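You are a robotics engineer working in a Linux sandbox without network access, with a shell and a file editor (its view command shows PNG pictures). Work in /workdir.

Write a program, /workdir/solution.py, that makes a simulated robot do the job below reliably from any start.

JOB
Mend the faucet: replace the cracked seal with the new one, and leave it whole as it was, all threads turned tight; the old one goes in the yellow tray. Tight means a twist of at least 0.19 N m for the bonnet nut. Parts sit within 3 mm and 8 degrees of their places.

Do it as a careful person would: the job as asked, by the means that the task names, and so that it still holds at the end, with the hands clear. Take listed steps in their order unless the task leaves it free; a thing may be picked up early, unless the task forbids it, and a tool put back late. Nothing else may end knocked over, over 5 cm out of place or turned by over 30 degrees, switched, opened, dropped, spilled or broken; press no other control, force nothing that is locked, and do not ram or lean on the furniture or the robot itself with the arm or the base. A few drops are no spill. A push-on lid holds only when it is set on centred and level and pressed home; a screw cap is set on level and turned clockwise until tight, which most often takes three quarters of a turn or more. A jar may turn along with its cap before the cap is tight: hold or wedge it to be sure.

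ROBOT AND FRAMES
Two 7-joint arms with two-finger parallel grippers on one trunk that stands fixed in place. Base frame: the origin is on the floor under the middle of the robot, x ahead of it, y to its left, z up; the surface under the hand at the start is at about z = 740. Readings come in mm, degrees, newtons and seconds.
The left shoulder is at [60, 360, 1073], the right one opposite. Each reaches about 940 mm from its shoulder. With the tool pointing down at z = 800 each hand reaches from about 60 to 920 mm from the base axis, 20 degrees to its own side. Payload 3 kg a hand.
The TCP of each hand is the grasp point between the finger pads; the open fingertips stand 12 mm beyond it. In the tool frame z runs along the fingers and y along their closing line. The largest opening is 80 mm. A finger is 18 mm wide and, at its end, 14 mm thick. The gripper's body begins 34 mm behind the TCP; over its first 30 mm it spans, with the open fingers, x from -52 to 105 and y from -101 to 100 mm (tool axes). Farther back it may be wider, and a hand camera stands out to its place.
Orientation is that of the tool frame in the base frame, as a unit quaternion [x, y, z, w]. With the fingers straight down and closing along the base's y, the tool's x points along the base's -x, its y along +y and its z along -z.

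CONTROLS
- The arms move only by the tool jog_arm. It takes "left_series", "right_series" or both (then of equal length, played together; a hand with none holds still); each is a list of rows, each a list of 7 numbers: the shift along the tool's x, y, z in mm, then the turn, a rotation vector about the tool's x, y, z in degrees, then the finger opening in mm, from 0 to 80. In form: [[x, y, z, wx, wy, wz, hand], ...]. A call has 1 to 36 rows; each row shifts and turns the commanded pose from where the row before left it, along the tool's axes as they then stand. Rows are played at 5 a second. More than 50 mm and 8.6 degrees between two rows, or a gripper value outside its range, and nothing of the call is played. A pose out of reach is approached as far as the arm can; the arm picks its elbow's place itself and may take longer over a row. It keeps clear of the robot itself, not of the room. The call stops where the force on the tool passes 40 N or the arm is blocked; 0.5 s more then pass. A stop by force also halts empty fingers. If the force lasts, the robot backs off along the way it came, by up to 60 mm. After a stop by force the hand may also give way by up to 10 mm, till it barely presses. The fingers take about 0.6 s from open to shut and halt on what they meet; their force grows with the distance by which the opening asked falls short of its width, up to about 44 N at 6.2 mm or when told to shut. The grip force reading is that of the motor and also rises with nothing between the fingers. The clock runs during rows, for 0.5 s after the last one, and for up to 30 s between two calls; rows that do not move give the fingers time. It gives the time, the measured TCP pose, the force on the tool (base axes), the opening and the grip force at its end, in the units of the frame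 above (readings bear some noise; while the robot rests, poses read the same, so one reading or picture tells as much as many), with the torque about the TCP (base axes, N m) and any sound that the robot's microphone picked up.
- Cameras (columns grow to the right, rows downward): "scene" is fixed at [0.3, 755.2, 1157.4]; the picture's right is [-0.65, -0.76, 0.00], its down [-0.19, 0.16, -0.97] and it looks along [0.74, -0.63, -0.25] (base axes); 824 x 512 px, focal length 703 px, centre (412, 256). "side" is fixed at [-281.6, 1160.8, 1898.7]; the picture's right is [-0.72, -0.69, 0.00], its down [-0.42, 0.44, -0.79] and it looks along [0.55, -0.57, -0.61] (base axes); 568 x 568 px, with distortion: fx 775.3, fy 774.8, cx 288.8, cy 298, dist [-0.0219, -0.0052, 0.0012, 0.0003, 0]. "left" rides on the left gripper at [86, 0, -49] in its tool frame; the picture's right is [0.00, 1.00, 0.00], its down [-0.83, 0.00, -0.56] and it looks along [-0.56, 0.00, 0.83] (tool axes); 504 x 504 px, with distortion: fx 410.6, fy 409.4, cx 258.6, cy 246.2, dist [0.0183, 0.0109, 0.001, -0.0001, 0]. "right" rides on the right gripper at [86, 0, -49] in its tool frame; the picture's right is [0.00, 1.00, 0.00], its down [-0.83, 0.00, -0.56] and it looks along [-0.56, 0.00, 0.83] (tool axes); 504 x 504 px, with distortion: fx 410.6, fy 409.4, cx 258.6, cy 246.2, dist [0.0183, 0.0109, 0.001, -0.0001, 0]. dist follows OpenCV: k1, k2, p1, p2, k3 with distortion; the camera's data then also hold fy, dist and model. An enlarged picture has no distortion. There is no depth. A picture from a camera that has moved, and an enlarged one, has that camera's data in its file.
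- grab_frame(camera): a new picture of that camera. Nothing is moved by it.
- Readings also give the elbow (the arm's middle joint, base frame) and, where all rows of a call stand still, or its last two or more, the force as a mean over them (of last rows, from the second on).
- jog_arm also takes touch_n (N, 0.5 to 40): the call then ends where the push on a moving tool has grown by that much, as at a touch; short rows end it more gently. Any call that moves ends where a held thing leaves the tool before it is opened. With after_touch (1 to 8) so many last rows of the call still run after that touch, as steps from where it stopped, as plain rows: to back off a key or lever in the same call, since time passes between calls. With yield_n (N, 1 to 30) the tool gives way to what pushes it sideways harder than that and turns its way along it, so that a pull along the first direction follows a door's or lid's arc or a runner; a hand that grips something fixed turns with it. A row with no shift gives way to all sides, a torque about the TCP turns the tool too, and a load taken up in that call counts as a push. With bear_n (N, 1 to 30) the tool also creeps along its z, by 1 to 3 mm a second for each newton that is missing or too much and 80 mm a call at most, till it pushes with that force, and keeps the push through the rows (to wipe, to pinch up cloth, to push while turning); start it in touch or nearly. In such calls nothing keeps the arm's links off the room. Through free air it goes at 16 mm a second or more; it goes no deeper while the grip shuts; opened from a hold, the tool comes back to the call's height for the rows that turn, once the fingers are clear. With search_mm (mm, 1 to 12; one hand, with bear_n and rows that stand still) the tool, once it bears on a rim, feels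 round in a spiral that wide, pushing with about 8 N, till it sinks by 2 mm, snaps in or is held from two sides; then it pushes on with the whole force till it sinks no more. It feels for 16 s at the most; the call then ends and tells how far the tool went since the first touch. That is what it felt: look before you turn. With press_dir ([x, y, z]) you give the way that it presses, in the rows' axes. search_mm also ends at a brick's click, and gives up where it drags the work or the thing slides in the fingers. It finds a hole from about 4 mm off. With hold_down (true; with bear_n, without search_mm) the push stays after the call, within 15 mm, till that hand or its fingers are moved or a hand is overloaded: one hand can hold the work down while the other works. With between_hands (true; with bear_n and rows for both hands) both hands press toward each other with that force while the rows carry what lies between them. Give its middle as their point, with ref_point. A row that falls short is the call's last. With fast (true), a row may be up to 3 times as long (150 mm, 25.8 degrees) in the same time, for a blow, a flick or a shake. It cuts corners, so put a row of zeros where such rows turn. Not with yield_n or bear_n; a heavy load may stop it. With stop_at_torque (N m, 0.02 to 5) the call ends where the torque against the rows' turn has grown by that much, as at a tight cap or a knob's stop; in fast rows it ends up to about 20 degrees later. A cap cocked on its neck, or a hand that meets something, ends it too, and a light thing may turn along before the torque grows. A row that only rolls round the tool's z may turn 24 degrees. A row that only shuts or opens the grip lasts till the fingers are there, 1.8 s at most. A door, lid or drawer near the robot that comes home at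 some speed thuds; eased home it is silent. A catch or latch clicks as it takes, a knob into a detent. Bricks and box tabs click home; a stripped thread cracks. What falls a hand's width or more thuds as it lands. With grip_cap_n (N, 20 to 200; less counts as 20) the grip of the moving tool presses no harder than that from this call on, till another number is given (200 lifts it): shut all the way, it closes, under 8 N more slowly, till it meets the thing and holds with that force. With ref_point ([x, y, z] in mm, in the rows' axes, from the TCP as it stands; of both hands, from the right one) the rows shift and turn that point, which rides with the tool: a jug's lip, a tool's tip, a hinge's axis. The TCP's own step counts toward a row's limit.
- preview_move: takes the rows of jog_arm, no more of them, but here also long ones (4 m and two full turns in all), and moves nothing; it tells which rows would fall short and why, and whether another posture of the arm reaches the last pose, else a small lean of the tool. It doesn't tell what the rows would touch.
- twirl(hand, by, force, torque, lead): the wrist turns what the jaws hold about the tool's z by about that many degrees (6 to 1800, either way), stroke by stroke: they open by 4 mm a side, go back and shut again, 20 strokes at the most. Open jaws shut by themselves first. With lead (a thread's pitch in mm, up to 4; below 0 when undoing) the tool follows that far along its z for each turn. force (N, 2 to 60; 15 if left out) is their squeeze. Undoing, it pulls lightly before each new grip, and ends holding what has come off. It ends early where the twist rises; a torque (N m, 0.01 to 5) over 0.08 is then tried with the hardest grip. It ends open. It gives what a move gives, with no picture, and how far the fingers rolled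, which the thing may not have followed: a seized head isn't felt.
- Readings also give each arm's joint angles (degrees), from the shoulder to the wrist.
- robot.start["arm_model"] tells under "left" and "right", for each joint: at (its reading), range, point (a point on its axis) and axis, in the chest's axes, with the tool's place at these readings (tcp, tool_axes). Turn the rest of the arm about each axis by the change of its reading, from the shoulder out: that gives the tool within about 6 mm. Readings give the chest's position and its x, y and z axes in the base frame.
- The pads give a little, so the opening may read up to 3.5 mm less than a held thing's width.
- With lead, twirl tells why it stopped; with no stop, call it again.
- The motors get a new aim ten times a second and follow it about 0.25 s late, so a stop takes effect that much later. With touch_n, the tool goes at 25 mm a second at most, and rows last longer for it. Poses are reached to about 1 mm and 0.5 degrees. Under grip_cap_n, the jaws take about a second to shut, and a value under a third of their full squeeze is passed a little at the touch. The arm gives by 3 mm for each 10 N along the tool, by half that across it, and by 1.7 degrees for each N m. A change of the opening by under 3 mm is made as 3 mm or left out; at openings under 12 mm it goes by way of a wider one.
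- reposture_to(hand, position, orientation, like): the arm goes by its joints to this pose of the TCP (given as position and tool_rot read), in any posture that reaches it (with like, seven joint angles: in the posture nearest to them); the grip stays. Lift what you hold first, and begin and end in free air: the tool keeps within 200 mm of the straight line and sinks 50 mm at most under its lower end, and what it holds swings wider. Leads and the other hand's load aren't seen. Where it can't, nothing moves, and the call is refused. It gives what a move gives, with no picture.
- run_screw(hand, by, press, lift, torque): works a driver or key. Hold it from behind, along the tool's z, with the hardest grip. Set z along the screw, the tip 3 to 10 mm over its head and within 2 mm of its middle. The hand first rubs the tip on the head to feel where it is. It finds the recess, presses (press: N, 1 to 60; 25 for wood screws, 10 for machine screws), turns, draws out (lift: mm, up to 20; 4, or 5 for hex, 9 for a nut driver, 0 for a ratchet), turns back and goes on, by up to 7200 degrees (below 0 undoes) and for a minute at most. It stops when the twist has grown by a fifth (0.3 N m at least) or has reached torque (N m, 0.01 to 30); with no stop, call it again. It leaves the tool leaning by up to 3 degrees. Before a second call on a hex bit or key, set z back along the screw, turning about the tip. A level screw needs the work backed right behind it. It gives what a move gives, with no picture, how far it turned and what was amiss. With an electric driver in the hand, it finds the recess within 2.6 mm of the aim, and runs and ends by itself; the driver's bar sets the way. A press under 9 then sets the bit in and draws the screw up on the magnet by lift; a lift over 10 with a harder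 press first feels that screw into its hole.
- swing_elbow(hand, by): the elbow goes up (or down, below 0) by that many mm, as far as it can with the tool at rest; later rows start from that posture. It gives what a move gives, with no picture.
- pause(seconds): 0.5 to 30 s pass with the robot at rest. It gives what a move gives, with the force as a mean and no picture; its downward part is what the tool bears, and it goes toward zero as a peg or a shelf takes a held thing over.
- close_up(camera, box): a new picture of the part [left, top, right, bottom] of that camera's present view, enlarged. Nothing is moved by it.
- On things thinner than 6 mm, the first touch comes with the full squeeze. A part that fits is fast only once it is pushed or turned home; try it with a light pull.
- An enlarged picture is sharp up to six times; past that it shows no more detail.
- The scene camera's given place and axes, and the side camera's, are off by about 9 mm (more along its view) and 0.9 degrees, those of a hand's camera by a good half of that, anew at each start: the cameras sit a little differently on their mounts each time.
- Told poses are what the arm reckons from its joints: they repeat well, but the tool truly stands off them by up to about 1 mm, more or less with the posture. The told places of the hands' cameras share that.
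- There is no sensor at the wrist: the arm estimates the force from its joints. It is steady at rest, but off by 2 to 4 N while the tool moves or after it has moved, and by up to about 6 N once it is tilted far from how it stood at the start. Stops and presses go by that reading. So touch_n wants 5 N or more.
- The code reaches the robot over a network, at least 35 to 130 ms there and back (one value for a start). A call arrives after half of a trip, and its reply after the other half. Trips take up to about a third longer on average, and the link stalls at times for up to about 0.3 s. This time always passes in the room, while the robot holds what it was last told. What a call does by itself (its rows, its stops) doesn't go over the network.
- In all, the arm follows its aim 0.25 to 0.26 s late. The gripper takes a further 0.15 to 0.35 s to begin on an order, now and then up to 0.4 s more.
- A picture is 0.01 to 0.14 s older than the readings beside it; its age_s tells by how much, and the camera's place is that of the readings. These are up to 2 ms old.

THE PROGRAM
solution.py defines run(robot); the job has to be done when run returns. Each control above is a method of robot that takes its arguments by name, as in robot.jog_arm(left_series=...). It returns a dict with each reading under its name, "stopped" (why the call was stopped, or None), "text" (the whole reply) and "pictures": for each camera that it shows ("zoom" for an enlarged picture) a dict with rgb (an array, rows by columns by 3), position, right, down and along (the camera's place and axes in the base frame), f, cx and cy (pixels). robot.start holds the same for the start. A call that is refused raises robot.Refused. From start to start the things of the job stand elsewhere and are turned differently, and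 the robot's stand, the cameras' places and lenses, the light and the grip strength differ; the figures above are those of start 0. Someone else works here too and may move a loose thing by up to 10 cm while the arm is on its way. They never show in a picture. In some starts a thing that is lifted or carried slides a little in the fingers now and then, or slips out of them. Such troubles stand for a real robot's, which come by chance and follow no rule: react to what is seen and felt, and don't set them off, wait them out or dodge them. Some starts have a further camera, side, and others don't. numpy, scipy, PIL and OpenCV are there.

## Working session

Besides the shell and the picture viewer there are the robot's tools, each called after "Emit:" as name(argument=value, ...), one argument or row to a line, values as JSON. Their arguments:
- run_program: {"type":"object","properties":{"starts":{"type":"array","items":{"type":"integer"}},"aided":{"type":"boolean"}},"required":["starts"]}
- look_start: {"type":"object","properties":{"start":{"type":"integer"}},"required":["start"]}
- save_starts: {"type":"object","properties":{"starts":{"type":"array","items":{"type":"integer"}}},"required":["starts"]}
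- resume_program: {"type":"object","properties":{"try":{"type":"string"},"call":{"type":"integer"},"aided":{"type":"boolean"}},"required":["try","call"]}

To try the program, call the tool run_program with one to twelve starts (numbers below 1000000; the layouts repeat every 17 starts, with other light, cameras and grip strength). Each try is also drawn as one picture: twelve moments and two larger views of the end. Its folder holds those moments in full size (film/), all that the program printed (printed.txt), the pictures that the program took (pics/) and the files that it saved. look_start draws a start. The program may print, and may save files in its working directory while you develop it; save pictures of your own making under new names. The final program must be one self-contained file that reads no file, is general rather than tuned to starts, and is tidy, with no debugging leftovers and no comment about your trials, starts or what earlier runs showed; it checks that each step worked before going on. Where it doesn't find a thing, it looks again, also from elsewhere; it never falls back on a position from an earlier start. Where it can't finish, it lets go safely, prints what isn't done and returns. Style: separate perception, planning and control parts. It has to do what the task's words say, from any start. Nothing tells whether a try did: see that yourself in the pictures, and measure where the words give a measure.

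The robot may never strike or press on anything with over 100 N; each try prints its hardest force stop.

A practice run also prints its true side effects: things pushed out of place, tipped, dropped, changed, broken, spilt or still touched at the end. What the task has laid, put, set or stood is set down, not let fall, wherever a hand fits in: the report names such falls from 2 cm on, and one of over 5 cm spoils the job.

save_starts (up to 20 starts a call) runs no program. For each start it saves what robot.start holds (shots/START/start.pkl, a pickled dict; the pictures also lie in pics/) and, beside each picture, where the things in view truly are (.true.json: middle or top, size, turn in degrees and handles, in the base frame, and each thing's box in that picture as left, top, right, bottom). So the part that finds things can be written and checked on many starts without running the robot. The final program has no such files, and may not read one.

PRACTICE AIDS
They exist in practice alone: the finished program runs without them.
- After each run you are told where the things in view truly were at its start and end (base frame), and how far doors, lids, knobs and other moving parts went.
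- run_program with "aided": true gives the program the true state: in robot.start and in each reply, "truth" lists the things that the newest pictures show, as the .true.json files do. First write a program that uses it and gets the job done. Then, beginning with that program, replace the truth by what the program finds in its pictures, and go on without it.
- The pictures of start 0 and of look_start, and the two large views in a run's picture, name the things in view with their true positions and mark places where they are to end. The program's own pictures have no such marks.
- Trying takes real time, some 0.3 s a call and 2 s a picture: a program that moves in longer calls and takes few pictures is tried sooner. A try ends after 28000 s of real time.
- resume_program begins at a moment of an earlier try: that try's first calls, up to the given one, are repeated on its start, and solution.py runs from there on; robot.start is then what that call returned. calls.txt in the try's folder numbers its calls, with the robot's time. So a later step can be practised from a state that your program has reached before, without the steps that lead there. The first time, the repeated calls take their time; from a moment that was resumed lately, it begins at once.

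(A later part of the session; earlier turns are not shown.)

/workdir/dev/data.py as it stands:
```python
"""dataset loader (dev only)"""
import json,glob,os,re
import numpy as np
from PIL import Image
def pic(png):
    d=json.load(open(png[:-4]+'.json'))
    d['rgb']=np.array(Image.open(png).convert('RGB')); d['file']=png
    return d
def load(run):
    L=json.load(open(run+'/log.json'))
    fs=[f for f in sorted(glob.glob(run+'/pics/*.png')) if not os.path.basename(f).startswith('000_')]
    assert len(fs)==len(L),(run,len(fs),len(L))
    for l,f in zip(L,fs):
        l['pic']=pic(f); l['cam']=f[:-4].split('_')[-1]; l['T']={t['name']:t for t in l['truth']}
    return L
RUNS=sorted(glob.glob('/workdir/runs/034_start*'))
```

```bash
cd /workdir && cat src/40_planning* src/50_control*
```

```text
# ------------------------------------------------------------------ planning

HOVER = 45.0
LEANS = (0, 20, 35, -20, 45, -30, 52, -38, -45, 60)


def facing(target, heading, distance, lean):
    """The tool pose whose camera has the target in the middle of its picture."""
    pose = tool_pose(target, heading, lean)
    return pose.moved(-pose.R @ (CAMERA + distance * np.array([-0.56, 0, 0.83])))


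def backed(pose, distance=HOVER):
    return pose @ Pose((0, 0, -distance))


def fingertip_at(point, heading, lean, side):
    """The pose of the wide open hand that has one fingertip just clear of the table at that point."""
    pose = tool_pose(point, heading, lean) @ Pose((0, -47 * side, -12))
    return pose.raised(TABLE + 1.6 - FINGER.lowest(pose))


def fanned(step):
    """Turns from none to a half turn, to either side by turns."""
    return sorted(np.arange(step - 180, 181, step), key=abs)


class Reach:
    """One arm's build: the tool poses it can take, and the straight ways between them."""

    UPPER_ARM, FOREARM, STRETCH = 327.0, 393.0, 714.0

    def __init__(self, start, side):
        chest = Pose(start["chest position"], np.transpose(start["chest axes"]))
        self.shoulder = chest.carry(start["arm_model"][side]["point"][0])
        self.inward = 1.0 if side == "right" else -1.0
        self.rest = tool_pose(self.shoulder + (420, 30 * self.inward, 175), 180, 14)

    def middle_heading(self, point):
        return bearing(point - self.shoulder) + 180 + 45 * self.inward

    def angles(self, pose):
        """The tool's heading, counted within the wrist's range, and its lean as a rotation vector."""
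        lean, middle = swing(-UP, pose.R[:, 2]), self.middle_heading(pose.p)
        return middle + wrap(bearing(turn(-lean) @ pose.R[:, 0]) - middle), lean

    def joints(self, pose):
        """The wrist's frame and the elbow's place, with the elbow up."""
        along, flange = pose.R[:, 2], pose.carry((0, 0, -207))
        elbow = self.shoulder
        for _ in range(2):
            across = unit(np.cross(along, elbow - flange))
            wrist = flange + 88 * np.cross(across, along)
            span = np.linalg.norm(wrist - self.shoulder)
            outward = unit(wrist - self.shoulder)
            out = min((span ** 2 + self.UPPER_ARM ** 2 - self.FOREARM ** 2) / (2 * span), self.UPPER_ARM)
            elbow = (self.shoulder + out * outward
                     + np.sqrt(max(self.UPPER_ARM ** 2 - out ** 2, 0)) * unit(UP - outward * outward[2]))
        return Pose(wrist, np.transpose([np.cross(across, along), across, along])), elbow

    def limbs(self, pose, gap):
        """The shapes and poses of the arm at that tool pose; None if it cannot take the pose."""
        if (np.linalg.norm(pose.carry((0, 0, -207)) - self.shoulder) > self.STRETCH + 88
                or HAND.lowest(pose) < TABLE + 4):
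            return None
        wrist, elbow = self.joints(pose)
        if not 230 < np.linalg.norm(wrist.p - self.shoulder) < self.STRETCH:
            return None
        bulge = wrist @ Pose((0, 35 * self.inward, 0))
        limbs = [*fingers(pose, gap), (HAND, pose), (WRIST, bulge),
                 (FOREARM, Pose(bulge.p, turn(swing(UP, unit(elbow - bulge.p)))))]
        return limbs if min(shape.lowest(place) for shape, place in limbs) > TABLE + 0.5 else None

    def path(self, corners, step, turn_step=7.0):
        """Poses along straight legs through the corners, easing in and out of each leg."""
        poses = []
        for a, b in zip(corners, corners[1:]):
            (heading_a, lean_a), (heading_b, lean_b) = self.angles(a), self.angles(b)
            rows = max(np.linalg.norm(b.p - a.p) / step,
                       (abs(heading_b - heading_a) + np.linalg.norm(lean_b - lean_a)) / turn_step)
            shares = np.ones(int(np.ceil(rows + 1e-6)) + (rows > 1))
            shares[[0, -1]] = 0.5
            for s in np.cumsum(shares) / shares.sum():
                level = tool_pose(a.p + s * (b.p - a.p), heading_a + s * (heading_b - heading_a))
                poses.append(level.turned(lean_a + s * (lean_b - lean_a)))
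        return poses


class Planner:
    """Chooses one arm's ways, viewpoints, grasps and places, with the other arm at rest.
    A load is a part and its pose in the tool's frame."""

    def __init__(self, bench, reach, other):
        self.bench, self.reach = bench, reach
        self.other_arm, self.missed = other.limbs(other.rest, 80), []

    def handy(self, pose):
        """Whether the wrist is well within its range there, and the arm has not fallen short of the pose."""
        return (abs(self.reach.angles(pose)[0] - self.reach.middle_heading(pose.p)) < 142
                and not any(pose.near(goal, 70, 25) for goal in self.missed))

    def free(self, pose, gap, load=None, margin=1.5, but=None):
        """Whether the arm can take the pose with itself and its load clear of all else."""
        limbs = self.reach.limbs(pose, gap)
        if limbs is None:
            return False
        limbs += [(load[0].shape, pose @ load[1])] if load else []
        obstacles = self.bench.known(but) + self.other_arm
        return not any(shape.meets(place, *obstacle, margin) for shape, place in limbs for obstacle in obstacles)

    def clear_of(self, pose, gap, load):
        """The nearest pose with room round it: straight up with a load, straight back without one."""
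        way = UP if load else -pose.R[:, 2]
        poses = (pose.moved(way * distance) for distance in range(0, 130, 4))
        return next((pose for pose in poses if self.free(pose, gap, load, 7)), pose.moved(way * HOVER))

    def route(self, start, goal, gap, load):
        """The corners of a short, low way to the goal that keeps its distance; None if there is none."""
        @cache
        def leg(a, b):
            for pose in self.reach.path([a, b], 16.0, 9.0)[::-1]:
                room = min(np.linalg.norm(pose.p - end.p) for end in (start, goal))
                if load and load[0].shape.lowest(pose @ load[1]) < TABLE + min(room / 3, 15) - 2:
                    return False
                if not self.free(pose, gap, load, min(room / 4 - 1, 15)):
                    return False
            return True

        def exits(end):
            back = backed(end, 70)
            return [[], [back], *([end.raised(rise)] for rise in rises),
                    *([back, back.raised(rise)] for rise in rises if end.R[2, 2] > -0.99)]

        def length(corners):
            return np.linalg.norm(np.diff([corner.p for corner in corners], axis=0), axis=1).sum()

        rises = (20, 45, 75, 110, 150, 200, 260, 330)
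        arrivals = exits(goal)
        ways = [[start, *out, *into[::-1], goal] for out in exits(start) for into in arrivals]
        ways += [[start, *out, self.reach.rest, *into[::-1], goal] for out in exits(start) for into in arrivals]
        return next((way[1:] for way in sorted(ways, key=length) if all(map(leg, way, way[1:]))), None)

    def viewpoint(self, target, side, distances):
        """A free pose with an open sight of the target, or None; side is counted from the shoulder's."""
        others = [(shape, place) for shape, place in self.bench.known() if np.linalg.norm((place.p - target)[:2]) > 20]
        for lean, distance in product((5, 20, -15), distances):
            pose = facing(target, bearing(self.reach.shoulder - target) + side, distance, lean)
            eye = pose.carry(CAMERA)
            runs = [shape.hit(place, eye, unit(target - eye)[None])[0][0] for shape, place in others]
            if self.handy(pose) and self.free(pose, 80, margin=20) and min(runs, default=np.inf) > distance - 15:
                return pose
        return None

    def opening(self, part, pose, grasp):
        """An opening with which the hand gets to and from that grasp of the part at that pose."""
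        def passes(tool, gap):
            return (self.free(tool, gap, but=part) and not HAND.meets(tool, part.shape, pose, 1.5)
                    and not any(shape.meets(place, part.shape, pose, 0) for shape, place in fingers(tool, gap)))

        gaps = (part.opening, part.width + 11) if self.handy(grasp) else ()
        return next((gap for gap in gaps if all(passes(backed(grasp, back), gap) for back in (0, 20, HOVER))), None)

    def grasps(self, part, pose, plain=False):
        """The free grasps of a part at that pose, each with its opening, the easiest first.
        A plain one is such as fitting takes: from straight above, and square to the part's key."""
        axis, usual = pose.R[:, 2], self.bench.faucet.pose.heading
        if plain and axis[2] < 0.99:
            return
        if abs(axis[2]) < 0.9:
            headings = bearing(axis) + fanned(180)
        elif plain and part.key > 1:
            headings = pose.heading + np.arange(0, 360, part.key)
        else:
            headings = pose.heading + fanned(90) if part is self.bench.handle else usual + fanned(15)
        headings = sorted(headings, key=lambda heading: abs(wrap(heading - usual - 3)))
        for height, lean in product(part.grips[:1 if plain else None], LEANS[:1 if plain or part.fitted else None]):
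            for heading in headings:
                grasp = tool_pose(pose.carry(UP * height), heading, lean)
                grasp = grasp.raised(max(TABLE + 1.4 - FINGER.lowest(grasp), 0))
                gap = self.opening(part, pose, grasp)
                if gap:
                    yield grasp, gap

    def shoving(self, part):
        """A straight push with one finger that brings a hemmed-in part to where it can be grasped:
        the tool's first pose, the opening, the tool's last pose, and the part's."""
        for length, way in product((45, 60, 80, 110), self.bench.faucet.pose.heading + fanned(30)):
            ahead = turn(UP * way)[:, 0]
            slide = [part.pose.moved(ahead * distance) for distance in np.linspace(10, length, 6)]
            if (any(part.shape.meets(pose, *obstacle, -1) for pose in slide for obstacle in self.bench.known(but=part))
                    or not all(any(self.grasps(part, slide[-1].moved(ahead * more))) for more in (0, -6))):
                continue
            rear = part.middle + ahead * ((part.pose.carry(part.shape.corners) - part.middle) @ ahead).min()
            for lean, spin, side in product((0, 10, 18), (0, 180, 90, -90), (1, -1)):
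                first, last = (fingertip_at(rear + ahead * (distance - 11.5), way + spin, slant, side)
                               for distance, slant in ((0, 0), (length + 2.5, lean)))
                poses = [backed(first), first, *self.reach.path([first, last], 12), backed(last)]
                if self.handy(first) and all(self.free(pose, 80, but=part) for pose in poses):
                    return first, 80, last, slide[-1]
        return None

    def placing(self, load, orientation, spot):
        """The tool pose, so turned, that rests the load on the spot, with the opening to leave it by."""
        part, held = load
        tool = Pose(R=orientation)
        tool = tool.moved(spot - (tool @ held).carry(part.shape.middle))
        tool = tool.raised(spot[2] - min(part.shape.lowest(tool @ held), FINGER.lowest(tool) - 1.4))
        lifted = tool.raised(4)
        gap = self.free(lifted, part.width, load, but=part) and self.opening(part, lifted @ held, lifted)
        return (tool, gap) if gap else None

    def spots(self, part, taker):
        """Clear places on the table, those near the faucet and handy for the arms first."""
        def room(spot):
            return min(-cv2.pointPolygonTest(outline, spot[:2], True) for outline in outlines)

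        def cost(spot):
            return np.linalg.norm(spot - anchors, axis=1) @ (1, 0.3, 0.3) + 6 * max(115 - room(spot), 0)

        anchors = [self.bench.faucet.pose.p, self.reach.shoulder, taker.reach.shoulder]
        outlines = [cv2.convexHull(np.float32(pose.carry(shape.corners)[:, :2]))
                    for shape, pose in self.bench.known(but=part)]
        grid = level_grid(self.bench.bounds + [(120, 0), (0, 0)], TABLE)[::6, ::6].reshape(-1, 3)
        return sorted((spot for spot in grid if room(spot) > 70), key=cost)[:40]

    def parking(self, load, heading, taker, rest=STANDING):
        """A placing on the table in that rest; where the part is to stand, the taker has a plain grasp of it."""
        part, held = load
        up = held.R @ part.upward(rest, -held.R[2])
        if np.linalg.norm(swing(up, -UP)) > max(LEANS) + 8:
            return None
        for spot, side in product(self.spots(part, taker), fanned(45)):
            level = tool_pose(spot, heading + side)
            placing = self.placing(load, level.turned(swing(level.R @ up, UP)).R, spot)
            if placing and (rest is not STANDING or any(taker.grasps(part, placing[0] @ held, plain=True))):
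                return placing
        return None

    def discarding(self, load):
        """A placing in the tray, as level and as near its middle as the arm can reach."""
        shifts = sorted(product((0, 28, -28), (0, 14, -14), [4.5]), key=np.linalg.norm)
        for lean, shift, side in product((0, 15, -15, 28, 40), shifts, fanned(20)):
            spot = self.bench.tray.pose.carry(shift)
            level = tool_pose(spot, bearing(self.reach.shoulder - spot) + side, lean)
            placing = self.placing(load, level.R, spot)
            if placing and self.reach.limbs(placing[0].moved(12 * unit(spot - self.reach.shoulder)), placing[1]):
                return placing
        return None

    def seating(self, load):
        """The tool pose that has the load on its seat, turned as it fits."""
        (part, held), faucet = load, self.bench.faucet.pose
        seat = upright(faucet.carry(UP * part.seat.p[2]), faucet.heading)
        askew = wrap((seat @ held.inverse()).heading - faucet.heading)
        return seat.turned(UP * (wrap(askew, part.key) - askew)) @ held.inverse()


# ------------------------------------------------------------------- control

class Trouble(Exception):
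    """A step went otherwise than planned; looking again and retrying may mend it."""


class Arm:
    """One arm and its camera. It keeps the pose last commanded (aim) beside the measured one (pose)."""

    def __init__(self, robot, side, planner):
        self.robot, self.side, self.plan, self.reach = robot, side, planner, planner.reach
        self.camera, self.load, self.gap = Camera(), None, 80.0
        self.read(robot.start)
        self.aim = self.pose

    def read(self, reply):
        rotation = Rotation.from_quat(reply[self.side + "_tool_rot"]).as_matrix()
        self.pose = Pose(reply[self.side + "_position"], rotation)
        self.width = reply[self.side + "_finger_gap"]
        return reply["stopped"]

    def look(self):
        picture = self.robot.grab_frame(camera=self.side)["pictures"][self.side]
        return View(picture, self.camera, fingers(self.pose, self.width))

    def play(self, poses, **options):
        """Goes through the poses, one row each; returns why it stopped early, if it did."""
        for first in range(0, len(poses), 36):
            goals = poses[first:first + 36]
            steps = [a.inverse() @ b for a, b in zip([self.aim, *goals], goals)]
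            rows = [[*step.p.tolist(), *turn_vector(step.R).tolist(), float(self.gap)] for step in steps]
            stopped = self.read(self.robot.jog_arm(**{self.side + "_series": rows}, **options))
            self.aim = self.pose if stopped else goals[-1]
            if stopped:
                return stopped
        return None

    def move(self, *goals, step=35.0):
        """Moves through free air, and lets the aim follow what the arm then measures."""
        poses = self.reach.path([self.aim, *goals], step)
        stopped = self.play(poses)
        if stopped:
            raise Trouble(stopped)
        miss, twist = self.pose.p - self.aim.p, turn_vector(self.pose.R @ self.aim.R.T)
        if np.linalg.norm(miss) > 6 or np.linalg.norm(twist) > 3:
            self.plan.missed, self.aim = [self.aim, *self.plan.missed[:2]], self.pose
            raise Trouble("the arm fell short of its goal")
        self.aim = self.aim.turned(0.3 * twist).moved(miss * (0.8 if len(poses) * step > 80 else 0.3))

    def feel(self, goal, force, step=3.0):
        """Moves straight to the goal till it touches; returns whether it did."""
        stopped = self.play(self.reach.path([self.aim, goal], step), touch_n=force)
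        if stopped and "left the tool" in stopped:
            raise Trouble(stopped)
        return bool(stopped)

    def grip(self, gap):
        """Drives the fingers to an opening and returns the one they come to."""
        self.gap = gap
        for _ in range(2):
            if not self.play([self.aim] * 2):
                break
        return self.width

    def twirl(self, **options):
        stopped = self.read(self.robot.twirl(hand=self.side, **options))
        self.aim, self.gap = self.pose, min(self.width, 80.0)
        return stopped or ""

    def withdraw(self):
        """Gets the hand, and what it holds, out from between things."""
        if not self.plan.free(self.aim, self.width, self.load, 4):
            self.move(self.plan.clear_of(self.aim, self.width, self.load), step=15)

    def travel(self, goal, gap=None):
        """Goes to the goal round whatever is in the way; an empty hand opens to gap meanwhile."""
        self.withdraw()
        self.gap = gap or self.gap
        way = self.plan.route(self.aim, goal, self.width if self.load else max(self.gap, self.width), self.load)
        if way is None:
            raise Trouble(f"the {self.side} hand has no free way to its goal")
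        self.move(*way, step=25 if self.load else 35)
```

```bash
cd /workdir && cat src/60_skills* src/70_job*
```

```text
class Skills:
    """Looking for things, taking them and setting them down, each with its checks."""

    SEEN, FITS = 0.22, 0.45

    def __init__(self, robot):
        self.robot, self.bench = robot, Bench()
        left, right = Reach(robot.start, "left"), Reach(robot.start, "right")
        self.left = Arm(robot, "left", Planner(self.bench, left, right))
        self.right = Arm(robot, "right", Planner(self.bench, right, left))
        self.arms, self.busy = (self.left, self.right), self.left

    def go(self, arm, goal, gap=None):
        """Sends one arm to the goal, with the other at rest."""
        if self.busy is not arm:
            self.busy.travel(self.busy.reach.rest, 80)
            self.busy = arm
        arm.travel(goal, gap)

    def look_from(self, arm, pose):
        self.go(arm, pose, 80)
        return arm.look()

    def lookouts(self):
        """High poses from which the hands together see the whole table, then others at a slant."""
        middle = (self.left.reach.rest.p + self.right.reach.rest.p) / 2
        yield self.right, self.right.reach.rest
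        yield self.left, self.left.reach.rest
        yield self.left, tool_pose(middle + (80, 40, 0), 180, 14)
        for side, ahead, across in product((0, 70, -70), (280, -80), (140, 420, -100, -300)):
            arm = self.left if across > 0 else self.right
            pose = arm.plan.viewpoint(Pose(middle + (ahead, across, 0)).at_height(TABLE).p, side, (520, 430))
            if pose:
                yield arm, pose

    def close_looks(self, target, count, distances=(230, 330)):
        """So many views of the target from near by, from different sides."""
        choices = ((arm, arm.plan.viewpoint(target, side, distances)) for arm, side in product(self.arms, fanned(60)))
        return [self.look_from(*choice) for choice in islice((choice for choice in choices if choice[1]), count)]

    @staticmethod
    def recognise(fit, views, thing, *where):
        """Fits each shape that the thing may have, and leaves it with the one that fits best."""
        fits = []
        for shape in thing.shapes:
            thing.shape = shape
            fits.append((*fit(views, thing, *where), shape))
        pose, score, thing.shape = best(fits)
        return pose, score

    def find_on_faucet(self, part):
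        """Looks whether a part lies on its own seat, however askew."""
        seat, known = self.bench.seat(part), self.bench.known()
        views = self.close_looks(seat.carry(part.shape.middle), 2)
        headings = np.arange(0, 360, 30) if part.period == 360 else [0]
        guesses = [seat.raised(height).turned(UP * heading) for height in (0, 7, 14) for heading in headings]
        pose, score = self.recognise(fit_stacked, views, part, guesses, known, (2, 2, 4, 8, 8, 12))
        if score > self.FITS:
            part.put(pose, fitted=True)

    def find_on_table(self, thing):
        """Searches first round the place where the thing was lost, then all over.
        What seems to be the thing has to pass a close look."""
        bench, mistaken = self.bench, []
        first = self.close_looks(Pose(thing.lost_near).at_height(TABLE).p, 1, (380, 300))
        for view in chain(first, (self.look_from(arm, pose) for arm, pose in self.lookouts())):
            rough, score = self.recognise(identify, [view], thing, bench.known() + mistaken,
                                          bench.bounds - [(80, 0), (0, 0)])
            if score > self.SEEN / 2:
                mistaken.append((thing.shape, rough))
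                place = rough.carry(thing.shape.middle)
                pose, score = self.recognise(identify, self.close_looks(place, 2) or [view], thing, bench.known(),
                                             place[:2] + [(-60, -60), (60, 60)], bench.level(place))
                if score > self.SEEN * 1.2:
                    thing.put(pose)
                    return

    def find(self, thing):
        """Searches for a lost thing, first where it is more likely to have ended."""
        searches = [self.find_on_table]
        if self.bench.seat_is_open(thing):
            afar = np.linalg.norm((thing.lost_near - self.bench.faucet.pose.p)[:2]) > 90
            searches.insert(int(afar), self.find_on_faucet)
        for search in searches:
            search(thing)
            if thing.pose is not None:
                return
        raise Trouble(f"the {thing.name} is nowhere to be seen")

    def measure(self, view, thing, hidden=()):
        """Checks a thing's place in a view; returns by how much that had to change."""
        known, before = [*self.bench.known(but=thing), *hidden], thing.pose
        if thing.fitted:
            guesses = [before, *(self.bench.seat(thing).raised(height) for height in (0, 5, 10, 14))]
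            pose, score = fit_stacked([view], thing, guesses, known)
        else:
            pose, score = track(view, thing, known)
        if score < (self.FITS if thing.fitted else self.SEEN):
            thing.lose(thing.middle)
            raise Trouble(f"the {thing.name} is not where it should be")
        thing.pose = pose
        return np.linalg.norm(pose.p - before.p)

    def check_hold(self, arm):
        """Looks how the part now sits in the fingers."""
        part, held = arm.load
        pose, score = fit_held(arm.look(), part, arm.pose @ held, self.bench.known())
        if score < 0.8 * self.FITS or arm.width < part.width - 6:
            raise Trouble(f"the {part.name} is not in the fingers as it should be")
        arm.load = part, arm.pose.inverse() @ pose

    def reach_for(self, arm, part, choose):
        """Brings the open fingers round a part; choose gives the grasp for its present pose.
        A loose part has to be seen twice in the same place, since someone may be moving it."""
        choice = choose()
        for looks in range(6):
            if choice is None:
                break
            self.go(arm, backed(choice[0]), choice[1])
            steady = self.measure(arm.look(), part) < 1.5 and looks > 0 or part.fitted
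            choice = choose()
            if choice and steady and backed(choice[0]).near(arm.aim, 5, 20):
                self.go(arm, backed(choice[0], HOVER - 10), choice[1])
                if arm.feel(choice[0], 8, step=5):
                    raise Trouble(f"the fingers touched something on their way to the {part.name}")
                return choice
        raise Trouble(f"the {part.name} offers no steady grasp")

    def take(self, arm, part, pull=40):
        """Closes the fingers on the part and eases it off what it rests or sticks on, or else leaves it.
        Returns where it was, as the hand's camera has it."""
        held = arm.pose.inverse() @ part.pose
        arm.grip(part.squeeze)
        grasp, arm.load = arm.pose, (part, held)
        part.put(None)
        try:
            if abs(arm.width - part.width + 1) > 4:
                raise Trouble(f"the fingers did not close on the {part.name}")
            if arm.feel(arm.aim.raised(16), pull, step=2):
                raise Trouble(f"the {part.name} does not come away")
            self.check_hold(arm)
        except Trouble:
            with suppress(Trouble):
                arm.feel(grasp, 6)
            self.let_go(arm, part.opening)
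            part.lose(part.middle)
            raise
        return grasp @ arm.load[1]

    def let_go(self, arm, gap, fitted=False):
        """Stops pressing, opens the fingers and backs off; the part is taken to stay where it was."""
        (part, held), arm.load = arm.load, None
        part.put(arm.pose @ held, fitted)
        arm.play([arm.pose.raised(0.5)])
        arm.grip(gap)
        arm.move(backed(arm.aim), step=12)

    def set_down(self, arm, choose):
        """Lowers the load till it touches and lets go; choose gives the placing for the present hold."""
        part, choice = arm.load[0], choose()
        for _ in range(4):
            if choice is None:
                break
            self.go(arm, choice[0].raised(25))
            self.check_hold(arm)
            choice = choose()
            if choice and choice[0].raised(25).near(arm.aim, 12, 10):
                tool, gap = choice
                arm.move(tool.raised(10), step=8)
                if arm.feel(tool.raised(-5), 6, step=2) and arm.pose.p[2] > tool.p[2] + 6:
                    raise Trouble(f"something is under the {part.name}")
                self.let_go(arm, gap)
                part.pose = part.settled(part.pose, self.bench.level(part.middle))
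                self.measure(arm.look(), part)
                return
        raise Trouble(f"there is no place for the {part.name}")

    def park(self, arm, taker, rest=STANDING):
        self.set_down(arm, lambda: arm.plan.parking(arm.load, arm.aim.heading, taker.plan, rest))

    def put_aside(self, arm):
        """Empties a hand whose hold is in doubt; what it held has to be looked for afresh."""
        part = arm.load[0]
        if arm.grip(0) > 3:
            with suppress(Trouble):
                self.check_hold(arm)
            choices = (arm.plan.parking(arm.load, arm.aim.heading, arm.plan, rest) for rest in part.rests)
            with suppress(Trouble, StopIteration):
                self.go(arm, next(filter(None, choices))[0].raised(30))
            arm.feel(arm.aim.at_height(TABLE + 12), 6)
        self.let_go(arm, part.opening)
        part.lose(part.middle)

    def shove(self, part):
        """Pushes a hemmed-in part out with one finger."""
        arm = next((arm for arm in self.arms if not part.fitted and arm.plan.shoving(part)), None)
        if arm is None:
            part.lose(part.middle)
            raise Trouble(f"neither hand can get at the {part.name}")
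        _, _, last, part.pose = self.reach_for(arm, part, lambda: arm.plan.shoving(part))
        arm.feel(last, 12)
        arm.move(backed(arm.aim), step=12)
        self.measure(arm.look(), part)

    def make_ready(self, part, taker):
        """Moves and turns a part, by either hand, till the taker has a plain grasp of it."""
        def choose():
            return next(((grasp, gap) for grasp, gap in arm.plan.grasps(part, part.pose) if arm.plan.parking(
                (part, grasp.inverse() @ part.pose), grasp.heading, taker.plan, rest)), None)

        for _ in range(5):
            if any(taker.plan.grasps(part, part.pose, plain=True)):
                return
            for rest, arm in product(part.rests, self.arms):
                if choose():
                    self.reach_for(arm, part, choose)
                    self.take(arm, part)
                    self.park(arm, taker, rest)
                    break
            else:
                self.shove(part)
        raise Trouble(f"the {part.name} does not come to stand within reach")

    def reach_plainly(self, arm, part):
        self.make_ready(part, arm)
        self.reach_for(arm, part, lambda: next(arm.plan.grasps(part, part.pose, plain=True), None))

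    def regain(self):
        """Empties the hands and finds what was lost."""
        for arm in self.arms:
            if arm.load:
                self.put_aside(arm)
        for thing in self.bench.things:
            if thing.lost_near is not None:
                self.find(thing)


# ----------------------------------------------------------------------- job

class Job(Skills):
    """The repair, step by step; each step is tried again from what is then seen if it goes wrong."""

    ATTEMPTS = 10
    NUDGES = ((0, 0), (0, 0), (0.7, 0), (-0.7, 0), (0, 0.7), (0, -0.7), (1.4, 0), (-1.4, 0))

    def __init__(self, robot):
        super().__init__(robot)
        self.shots, self.more_shots = [], self.lookouts()
        self.nudges = {part: cycle(self.NUDGES) for part in self.bench.parts}

    def shoot(self):
        """Adds a view from the next lookout to the survey; returns whether there was one left."""
        for arm, pose in islice(self.more_shots, 1):
            self.shots.append((arm, self.look_from(arm, pose)))
            return True
        return False

    def spot(self, thing):
        """Finds a thing in the survey's views, and takes more of them if they do not show it."""
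        while True:
            views = [view for _, view in self.shots]
            pose, score = identify(views, thing, self.bench.known(but=thing), self.bench.bounds)
            if score > self.SEEN:
                thing.put(pose)
                return
            if not self.shoot():
                raise Trouble(f"the {thing.name} is nowhere to be seen")

    def survey(self):
        bench = self.bench
        for _ in range(3 - len(self.shots)):
            self.shoot()
        bench.enclose(table_bounds([view for _, view in self.shots]))
        if bench.faucet.pose is None:
            self.spot(bench.whole)
            self.place_faucet(bench.whole.pose)
        self.spot(bench.leaflet)

    def place_faucet(self, pose):
        bench = self.bench
        bench.faucet.pose = upright(pose.at_height(TABLE).p, pose.heading)
        for part in (bench.old_seal, bench.cartridge, bench.nut, bench.sleeve, bench.handle):
            part.put(bench.seat(part), fitted=True)

    def calibrate(self, arm):
        """Looks at the faucet from several sides till the camera's mount accounts for all the views.
        The left camera, which guides the fitting, also fixes the faucet's place."""
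        faucet, views = self.bench.faucet, [view for owner, view in self.shots if owner is arm]
        sides, slack = ((60, 0, -60, -120, -170), 10.0) if arm is self.left else ((-60, 0, 60), 0.5)
        for offset, enough in ((0, 0.5), (-25, 0.5), (20, 0.35)):
            poses = [arm.plan.viewpoint(faucet.pose.carry(UP * 140), side + offset, (240, 300, 380)) for side in sides]
            views += [self.look_from(arm, pose) for pose in poses if pose]
            mount, pose, support = calibrate(views, self.bench.whole.shape, faucet.pose, slack)
            if support > enough and len(views) >= len(sides):
                arm.camera.mount = mount
                if arm is self.left:
                    self.place_faucet(pose)
                return
        raise Trouble(f"the {arm.side} camera's pictures of the faucet do not agree")

    def pick(self, part):
        """Takes a part in the left hand, from the table or off the faucet."""
        arm, bench = self.left, self.bench
        self.reach_plainly(arm, part)
        if part is bench.nut and part.fitted:
            self.unscrew(arm, part)
            self.take(arm, part, pull=15)
        elif part is bench.old_seal and bench.seated(part):
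            shift = (self.take(arm, part).p - bench.seat(part).p) * (1, 1, 0)
            bench.faucet.pose = bench.faucet.pose.moved(shift * (np.linalg.norm(shift) < 3))
        else:
            self.take(arm, part)

    def unscrew(self, arm, nut):
        """Turns the nut back till it comes off, or till the hand has followed the whole thread and more."""
        top = self.bench.seat(nut).p[2] + THREAD_LENGTH
        for _ in range(5):
            turns = (top + nut.grips[0] - arm.pose.p[2]) / PITCH + 1
            if turns < 0.3:
                break
            if "come off" in arm.twirl(by=-360 * min(turns, 5), force=30, lead=-PITCH):
                top = arm.pose.p[2] - nut.grips[0]
                break
        nut.pose = upright(arm.pose.at_height(top).p, arm.pose.heading)

    def take_off(self, part):
        if part.fitted:
            self.pick(part)
            self.park(self.left, self.left)

    def lies_in_tray(self, seal):
        """Whether the seal was last seen in the tray, and a new look bears that out."""
        bench = self.bench
        for view in self.close_looks(bench.tray.middle, 1) if bench.in_tray(seal.middle) else ():
            self.measure(view, bench.tray)
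            self.measure(view, seal)
        return bench.in_tray(seal.middle)

    def discard(self, seal):
        """Lays the cracked seal in the tray, with a hand that reaches it."""
        if self.lies_in_tray(seal):
            return
        load = seal, tool_pose(UP * seal.grips[0], 0).inverse()
        arm = next((arm for arm in self.arms if arm.plan.discarding(load)), None)
        if arm is None:
            raise Trouble("neither hand reaches the tray")
        if arm is self.left:
            self.pick(seal)
        else:
            self.take_off(seal)
            self.reach_plainly(arm, seal)
            self.take(arm, seal)
        for tool, _ in filter(None, [arm.plan.discarding(arm.load)]):
            self.go(arm, tool.raised(130))
            self.measure(arm.look(), self.bench.tray, hidden=[(seal.shape, arm.pose @ arm.load[1])])
        self.set_down(arm, lambda: arm.plan.discarding(arm.load))
        if not self.lies_in_tray(seal):
            raise Trouble("the cracked seal missed the tray")

    def insert(self, arm, part):
        """Lowers the held part onto its seat till it is down, or on its thread or its catch.
        Where it sticks, it is tried a little aside; a cartridge may also be a quarter turn off its pins."""
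        bench = self.bench
        leeway = {bench.nut: 9, bench.sleeve: 9, bench.new_seal: 4}.get(part, 3)
        for spin in (-90, 90, -90, 90):
            seating = arm.plan.seating(arm.load)
            entry = arm.plan.clear_of(seating, arm.width, arm.load).p[2] - seating.p[2]
            self.go(arm, seating.raised(entry + 4))
            self.check_hold(arm)
            seating = arm.plan.seating(arm.load) @ Pose((*next(self.nudges[part]), 0))
            arm.move(seating.raised(entry), step=4)
            arm.move(seating.raised(entry - 4), step=2)
            arm.feel(seating.raised(-4), 7)
            if arm.pose.p[2] - seating.p[2] < leeway:
                return
            arm.move(seating.raised(entry), step=5)
            if part is bench.cartridge:
                arm.load = part, arm.load[1] @ upright((0, 0, 0), spin)
        raise Trouble(f"the {part.name} does not go in")

    def tighten(self, arm):
        return any("torque asked for" in arm.twirl(by=1800, force=20, lead=PITCH, torque=0.4) for _ in range(5))

    def press_home(self, arm, part):
        """Presses on the top of a part with the fingertips."""
        top = tool_pose(part.pose.carry(UP * (part.shape.high[2] + 12)), self.bench.faucet.pose.heading)
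        self.go(arm, top.raised(8), part.width - 26)
        arm.feel(top.raised(-20), 30)
        arm.move(top.raised(10), step=12)

    def inspect(self, part):
        """Looks at a fitted part from where the hand would reach for it."""
        seat = self.bench.seat(part)
        self.go(self.left, backed(tool_pose(seat.carry(UP * part.grips[0]), seat.heading)), part.opening)
        self.measure(self.left.look(), part)

    def expect_ring(self):
        """The ring has come along on the cartridge's neck, unless that was seen bare."""
        bench = self.bench
        bench.ring.put(bench.seat(bench.ring), fitted=True)
        if bench.cartridge.shape is CARTRIDGE:
            bench.ring.lose(bench.ring.middle)
            self.find(bench.ring)
        bench.cartridge.shape = CARTRIDGE

    def put_on(self, part):
        arm, bench, firm = self.left, self.bench, True
        if part is bench.ring and part.pose is None:
            self.expect_ring()
        if part is bench.nut or not bench.seated(part):
            self.pick(part)
            self.insert(arm, part)
            firm = part is not bench.nut or self.tighten(arm)
            self.let_go(arm, part.opening, fitted=True)
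        if part is bench.sleeve:
            self.press_home(arm, part)
        self.inspect(part)
        if not (firm and bench.seated(part)):
            raise Trouble(f"the {part.name} does not sit right")

    def persist(self, step, *things):
        for attempts_left in reversed(range(self.ATTEMPTS)):
            try:
                self.regain()
                return step(*things)
            except (Trouble, self.robot.Refused) as trouble:
                if not attempts_left:
                    raise
                print(f"Trying again: {trouble}")

    def steps(self):
        bench = self.bench
        yield "look over the table", self.survey
        for arm in self.arms:
            yield f"calibrate the {arm.side} camera", self.calibrate, arm
        for thing in (bench.leaflet, bench.tray, bench.new_seal):
            yield f"find the {thing.name}", self.spot, thing
        for part in (bench.handle, bench.sleeve, bench.nut, bench.cartridge):
            yield f"take off the {part.name}", self.take_off, part
        yield "lay the cracked seal in the tray", self.discard, bench.old_seal
        for part in (bench.new_seal, bench.cartridge, bench.ring, bench.nut, bench.sleeve, bench.handle):
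            yield f"put on the {part.name}", self.put_on, part
        yield "see that the cracked seal is still in the tray", self.discard, bench.old_seal

    def stand_clear(self):
        for arm in self.arms:
            with suppress(Trouble, self.robot.Refused):
                if arm.load:
                    self.put_aside(arm)
        with suppress(Trouble, self.robot.Refused):
            self.busy.travel(self.busy.reach.rest, 80)


def run(robot):
    job = Job(robot)
    steps = list(job.steps())
    try:
        while steps:
            job.persist(*steps[0][1:])
            steps.pop(0)
        print("The faucet is mended.")
    except (Trouble, robot.Refused) as trouble:
        print(f"Stopped: {trouble}. Not done: {', '.join(step[0] for step in steps)}.")
    finally:
        job.stand_clear()
```

```bash
cd /workdir && cat dev/wrap.py dev/plib.py dev/t_p.py dev/lib.py dev/ed.py; ls runs
```

```text
# ======================= dev wrapper (not part of the solution) =======================
import json, time, traceback, pickle, base64
np.set_printoptions(precision=1, suppress=True, linewidth=220)
TR={}; NAMES={'cracked seal':'cracked seal','new seal':'new seal','cartridge':'faucet cartridge','nut':'bonnet nut','sleeve':'trim sleeve','handle':'faucet handle','tray':'yellow tray','leaflet':'faucet leaflet','ring':'pressure ring'}
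STATE=None; HOOK={}
class Spy:
    def __init__(s,robot):
        s.r=robot; s.start=robot.start; s.Refused=robot.Refused; s.n=0; s.log=[]; s.last=robot.start; s.fresh=set(); s.elbow=0
        for t in robot.start.get('truth',[]): TR[t['name']]=t
    def __getattr__(s,name):
        f=getattr(s.r,name)
        def g(**kw):
            res=f(**kw); s.n+=1; was=s.last
            if 'left_position' in res: s.last=res; s.elbow=min(s.elbow,res['right_elbow'][1])
            if 'heard' in res.get('text',''): print('  ',s.n,[l[-60:] for l in res['text'].split('\n') if 'heard' in l][0])
            if name=='twirl': print('  ',s.n,'twirl',round(kw['by']),'dz %.1f'%(res['left_position'][2]-was['left_position'][2]),res['stopped'],'gap',res['left_finger_gap'],'%.0fs'%(res['time_s']-was['time_s']))
            elif res.get('stopped') and ('as much as was asked' not in res['stopped']): print('   STOPPED',s.n,res['stopped'][:80])
            for t in res.get('truth',[]): TR[t['name']]=t
            if res.get('pictures') and name=='grab_frame':
                c=kw['camera']; s.fresh={t['name'] for t in res.get('truth',[])}
                s.log.append(dict(call=s.n,tag=TAG[-1],p=list(s.last[c+'_position']),R=Rotation.from_quat(s.last[c+'_tool_rot']).as_matrix().tolist(),gap=s.last[c+'_finger_gap'],truth=res.get('truth',[])))
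                json.dump(s.log,open('log.json','w'),default=float)
            return res
        return g
TAG=['']
def v3(v): return '('+' '.join('%.1f'%x for x in v)+')'
def err(thing,pose):
    t=TR.get(NAMES.get(thing.name))
    if pose is None: return 'none'
    o=f'{v3(pose.p)} h{pose.heading:.0f} t{pose.tilt:.1f}'
    if t and t['name'] in S.fresh and 'centre' in t:
        o+=f" E{v3(pose.carry(thing.shape.middle)-t['centre'])}"
        if abs(pose.tilt-t['tilt'])>2: o+=f" tilt{t['tilt']}"
    return o
def logged(name,short):
    f=globals()[name]
    def g(view,thing,*a):
        t0=time.process_time(); pose,score=f(view,thing,*a)
        x=''
        if name=='fit_held': x=f' mv{v3(pose.p-a[0].p)}'
        if name=='fit_stacked': o=JOB.bench.seat(thing).inverse()@pose; x=f' off{v3(o.p)}'
        dt=time.process_time()-t0
        print(f'  {S.n} {short} {thing.name} s{score:.2f} {err(thing,pose)}{x}'+(f' {dt:.0f}s' if dt>3 else ''))
        return pose,score
    globals()[name]=g
for n in (('identify','id'),('track','trk'),('fit_stacked','stk'),('fit_held','held')): logged(*n)
_cal=calibrate
def calibrate(views,*a):
    m,p,s=_cal(views,*a); print(f'  {S.n} cal n{len(views)} {v3(m.p)} {v3(turn_vector(m.R))} F{v3(p.p)} {p.heading:.1f} s{s:.2f}'); return m,p,s
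_persist=Job.persist
def PR(p): return None if p is None else (p.p,p.R)
def UNP(p): return None if p is None else Pose(*p)
def persist(self,step,*parts):
    global JOB; JOB=self
    k=len(TAG)-1; TAG.append(step.__name__+' '+' '.join(getattr(p,'name',None) or p.side for p in parts)); b=self.bench
    if STATE and k<STATE['step']: return
    if STATE and k==STATE['step']:
        b.enclose(STATE['bounds'])
        for t in b.things: t.put(UNP(STATE['poses'].get(t.name)),t.name in STATE['fitted'])
        b.cartridge.shape=CARTRIDGE if STATE['bare'] else RINGED_CARTRIDGE
        for a in self.arms: c=STATE['cams'][a.side]; a.camera.mount=Pose(*c[:2]); a.camera.cast=c[2]; a.gap=STATE['gaps'][a.side]; a.aim=UNP(STATE['aims'][a.side])
        self.busy=getattr(self,STATE['busy'])
    print(f"STEP {TAG[-1]} c{S.n} t{S.last['time_s']:.0f} cpu{time.process_time():.0f}")
    state=dict(poses={t.name:PR(t.pose) for t in b.things},fitted=[p.name for p in b.parts if p.fitted],bounds=b.bounds,cams={a.side:(a.camera.mount.p,a.camera.mount.R,a.camera.cast) for a in self.arms},busy=self.busy.side,step=k,gaps={a.side:a.gap for a in self.arms},aims={a.side:PR(a.aim) for a in self.arms},bare=b.cartridge.shape is CARTRIDGE,start={k:S.start[k] for k in ('arm_model','chest position','chest axes')})
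    if k>5: pickle.dump(state,open(f'state_{S.n:03d}.pkl','wb'))
    if TAG[-1] in HOOK: HOOK[TAG[-1]](self)
    return _persist(self,step,*parts)
Job.persist=persist
_feel=Arm.feel
def feel(self,goal,force,step=3.0):
    a=self.pose; r=_feel(self,goal,force,step)
    print(f'  {S.n} feel {self.side[0]} {v3(a.p-goal.p)}>{v3(self.pose.p-goal.p)} h{self.reach.angles(goal)[0]:.0f} l{np.linalg.norm(swing(-UP,goal.R[:,2])):.0f} w{self.width:.1f}'+(' touch' if r else '')); return r
Arm.feel=feel
_run=run
def run(robot):
    global S
    S=Spy(robot)
    if STATE: S.start={**STATE['start'],**robot.start}
    try: _run(S)
    except Exception: traceback.print_exc(file=__import__('sys').stdout)
    print(f"END calls {S.n} t{S.last['time_s']:.0f} cpu{time.process_time():.0f} elbow{S.elbow}")
    print(' '*2500)
import sys; sys.path.insert(0,'/workdir/dev')
from data import *
import pickle,time
for f in sorted(glob.glob('/workdir/src/[1-4]*.py')): exec(compile(open(f).read(),f,'exec'))
np.set_printoptions(precision=1, suppress=True, linewidth=200)
START=pickle.load(open('/workdir/shots/0/start.pkl','rb'))
def planners(b):
    l,r=Reach(START,'left'),Reach(START,'right'); return Planner(b,l,r),Planner(b,r,l)
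def restore(run,call):
    st=pickle.load(open(f'/workdir/runs/{run}/state_{call:03d}.pkl','rb')); b=Bench(); b.enclose(st['bounds'])
    for t in b.things:
        p=st['poses'].get(t.name); t.put(None if p is None else Pose(*p),t.name in st['fitted'])
    cams={}
    for s,c in st['cams'].items(): cams[s]=Camera(); cams[s].mount=Pose(*c[:2]); cams[s].cast=c[2]
    return b,cams
def desc(g): return f"{g.p} h{bearing(turn(-swing(-UP,g.R[:,2]))@g.R[:,0]):.0f} l{np.linalg.norm(swing(-UP,g.R[:,2]))*np.sign(g.R[2,0]):.0f}"
from plib import *
b,_=restore('041_start1',119); L,R=planners(b)
for P in (L,R):
    t=time.time(); c=P.shoving(b.new_seal); print(time.time()-t)
    if c: print(desc(c[0]),desc(c[2]),c[3].p,[(desc(g),gap) for g,gap in P.grasps(b.new_seal,c[3])][:5])
for u in range(120,200,10):
    p=b.new_seal.pose.moved((u-87,0,0)); print(u,[[(desc(g)[20:],gap) for g,gap in P.grasps(b.new_seal,p)][:6] for P in (L,R)])
import sys; sys.path.insert(0,'/workdir/dev')
from data import *
import pickle,vw,time
for f in sorted(glob.glob('/workdir/src/[1-3]*.py')): exec(compile(open(f).read(),f,'exec'))
np.set_printoptions(precision=2, suppress=True, linewidth=200)
MOUNT=pickle.load(open('/workdir/dev/mounts.pkl','rb'))
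def mount(r): x=MOUNT[r]; return Pose(x[:3],turn(x[3:]))
def tool(l): return Pose(l['p'],l['R'])
def draw(view,things,others=(),zoom=2,crop=True,text=None):
    im=(255*((np.exp(view.image)-30).clip(0,255)/255)**0.65).astype(np.uint8)
    im=cv2.resize(im,None,fx=zoom,fy=zoom,interpolation=cv2.INTER_CUBIC); allp=[]
    for shape,pose in things:
        o=Outline(view,shape,pose,[t for t in things if t[0] is not shape]+list(others),0.5)
        px=view.project(pose.carry(o.points))[0]; m=np.abs(o.misses(pose)); allp.append(px)
        for p,w,k in zip(px,o.weights,m):
            q=(p+0.5)*zoom-0.5
            cv2.circle(im,(int(q[0]*8),int(q[1]*8)),6,(0,255,0) if w>0.4 and k<2.5 else (255,0,255),-1,cv2.LINE_AA,3)
    allp=np.vstack(allp) if allp else []
    if crop and len(allp):
        a=((allp.min(0)-12)*zoom).clip(0).astype(int); b=((allp.max(0)+12)*zoom).astype(int); im=im[a[1]:b[1],a[0]:b[0]]
    im=np.ascontiguousarray(im)
    if text: cv2.putText(im,text,(2,12),0,0.45,(255,255,0),1)
    return Image.fromarray(im)
def sheet(ims,name='a',width=1800):
    rows=[[]]; 
    for i in ims:
        if sum(k.size[0] for k in rows[-1])+i.size[0]>width: rows.append([])
        rows[-1].append(i)
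    M=Image.new('RGB',(width,sum(max(k.size[1] for k in r) for r in rows if r))); y=0
    for r in rows:
        x=0
        for k in r: M.paste(k,(x,y)); x+=k.size[0]
        if r: y+=max(k.size[1] for k in r)
    M.save(f'/workdir/v/{name}.png')
def sub(f,a,b):
    f='/workdir/src/'+f if '/' not in f else f
    import glob; f=glob.glob(f+'*')[0]
    s=open(f).read(); assert s.count(a)==1,(f,a,s.count(a)); open(f,'w').write(s.replace(a,b))
def between(f,a,b,new):
    import glob; f=glob.glob('/workdir/src/'+f+'*')[0]
    s=open(f).read(); i=s.index(a); j=s.index(b,i) if b else len(s); open(f,'w').write(s[:i]+new+s[j:])
002_start0
003_start0
004_start0
005_start0
006_start0
007_start0
008_start0
009_start0
010_start0
011_start0
012_start0
012_start2
012_start3
012_start4
013_start4
014_start4
015_start4
016_start0
017_start5
018_start5
019_start5
020_start5
021_start5
022_start5
023_start5
024_start5
025_start5
026_start5
027_start5
028_start5
029_start4
030_start4
031_start5
032_start5
033_start5
033_start6
033_start8
034_start10
034_start11
034_start13
034_start14
034_start2
034_start3
034_start6
034_start8
035_start0
035_start1
035_start12
035_start13
035_start15
035_start16
035_start2
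035_start20
035_start4
035_start5
035_start7
035_start9
036_start18
036_start2
036_start21
036_start24
036_start25
036_start26
036_start28
036_start29
036_start30
036_start31
036_start32
036_start33
037_start0
038_start2
038_start3
039_start1
040_start1
041_start1
041_start3
042_start1
```

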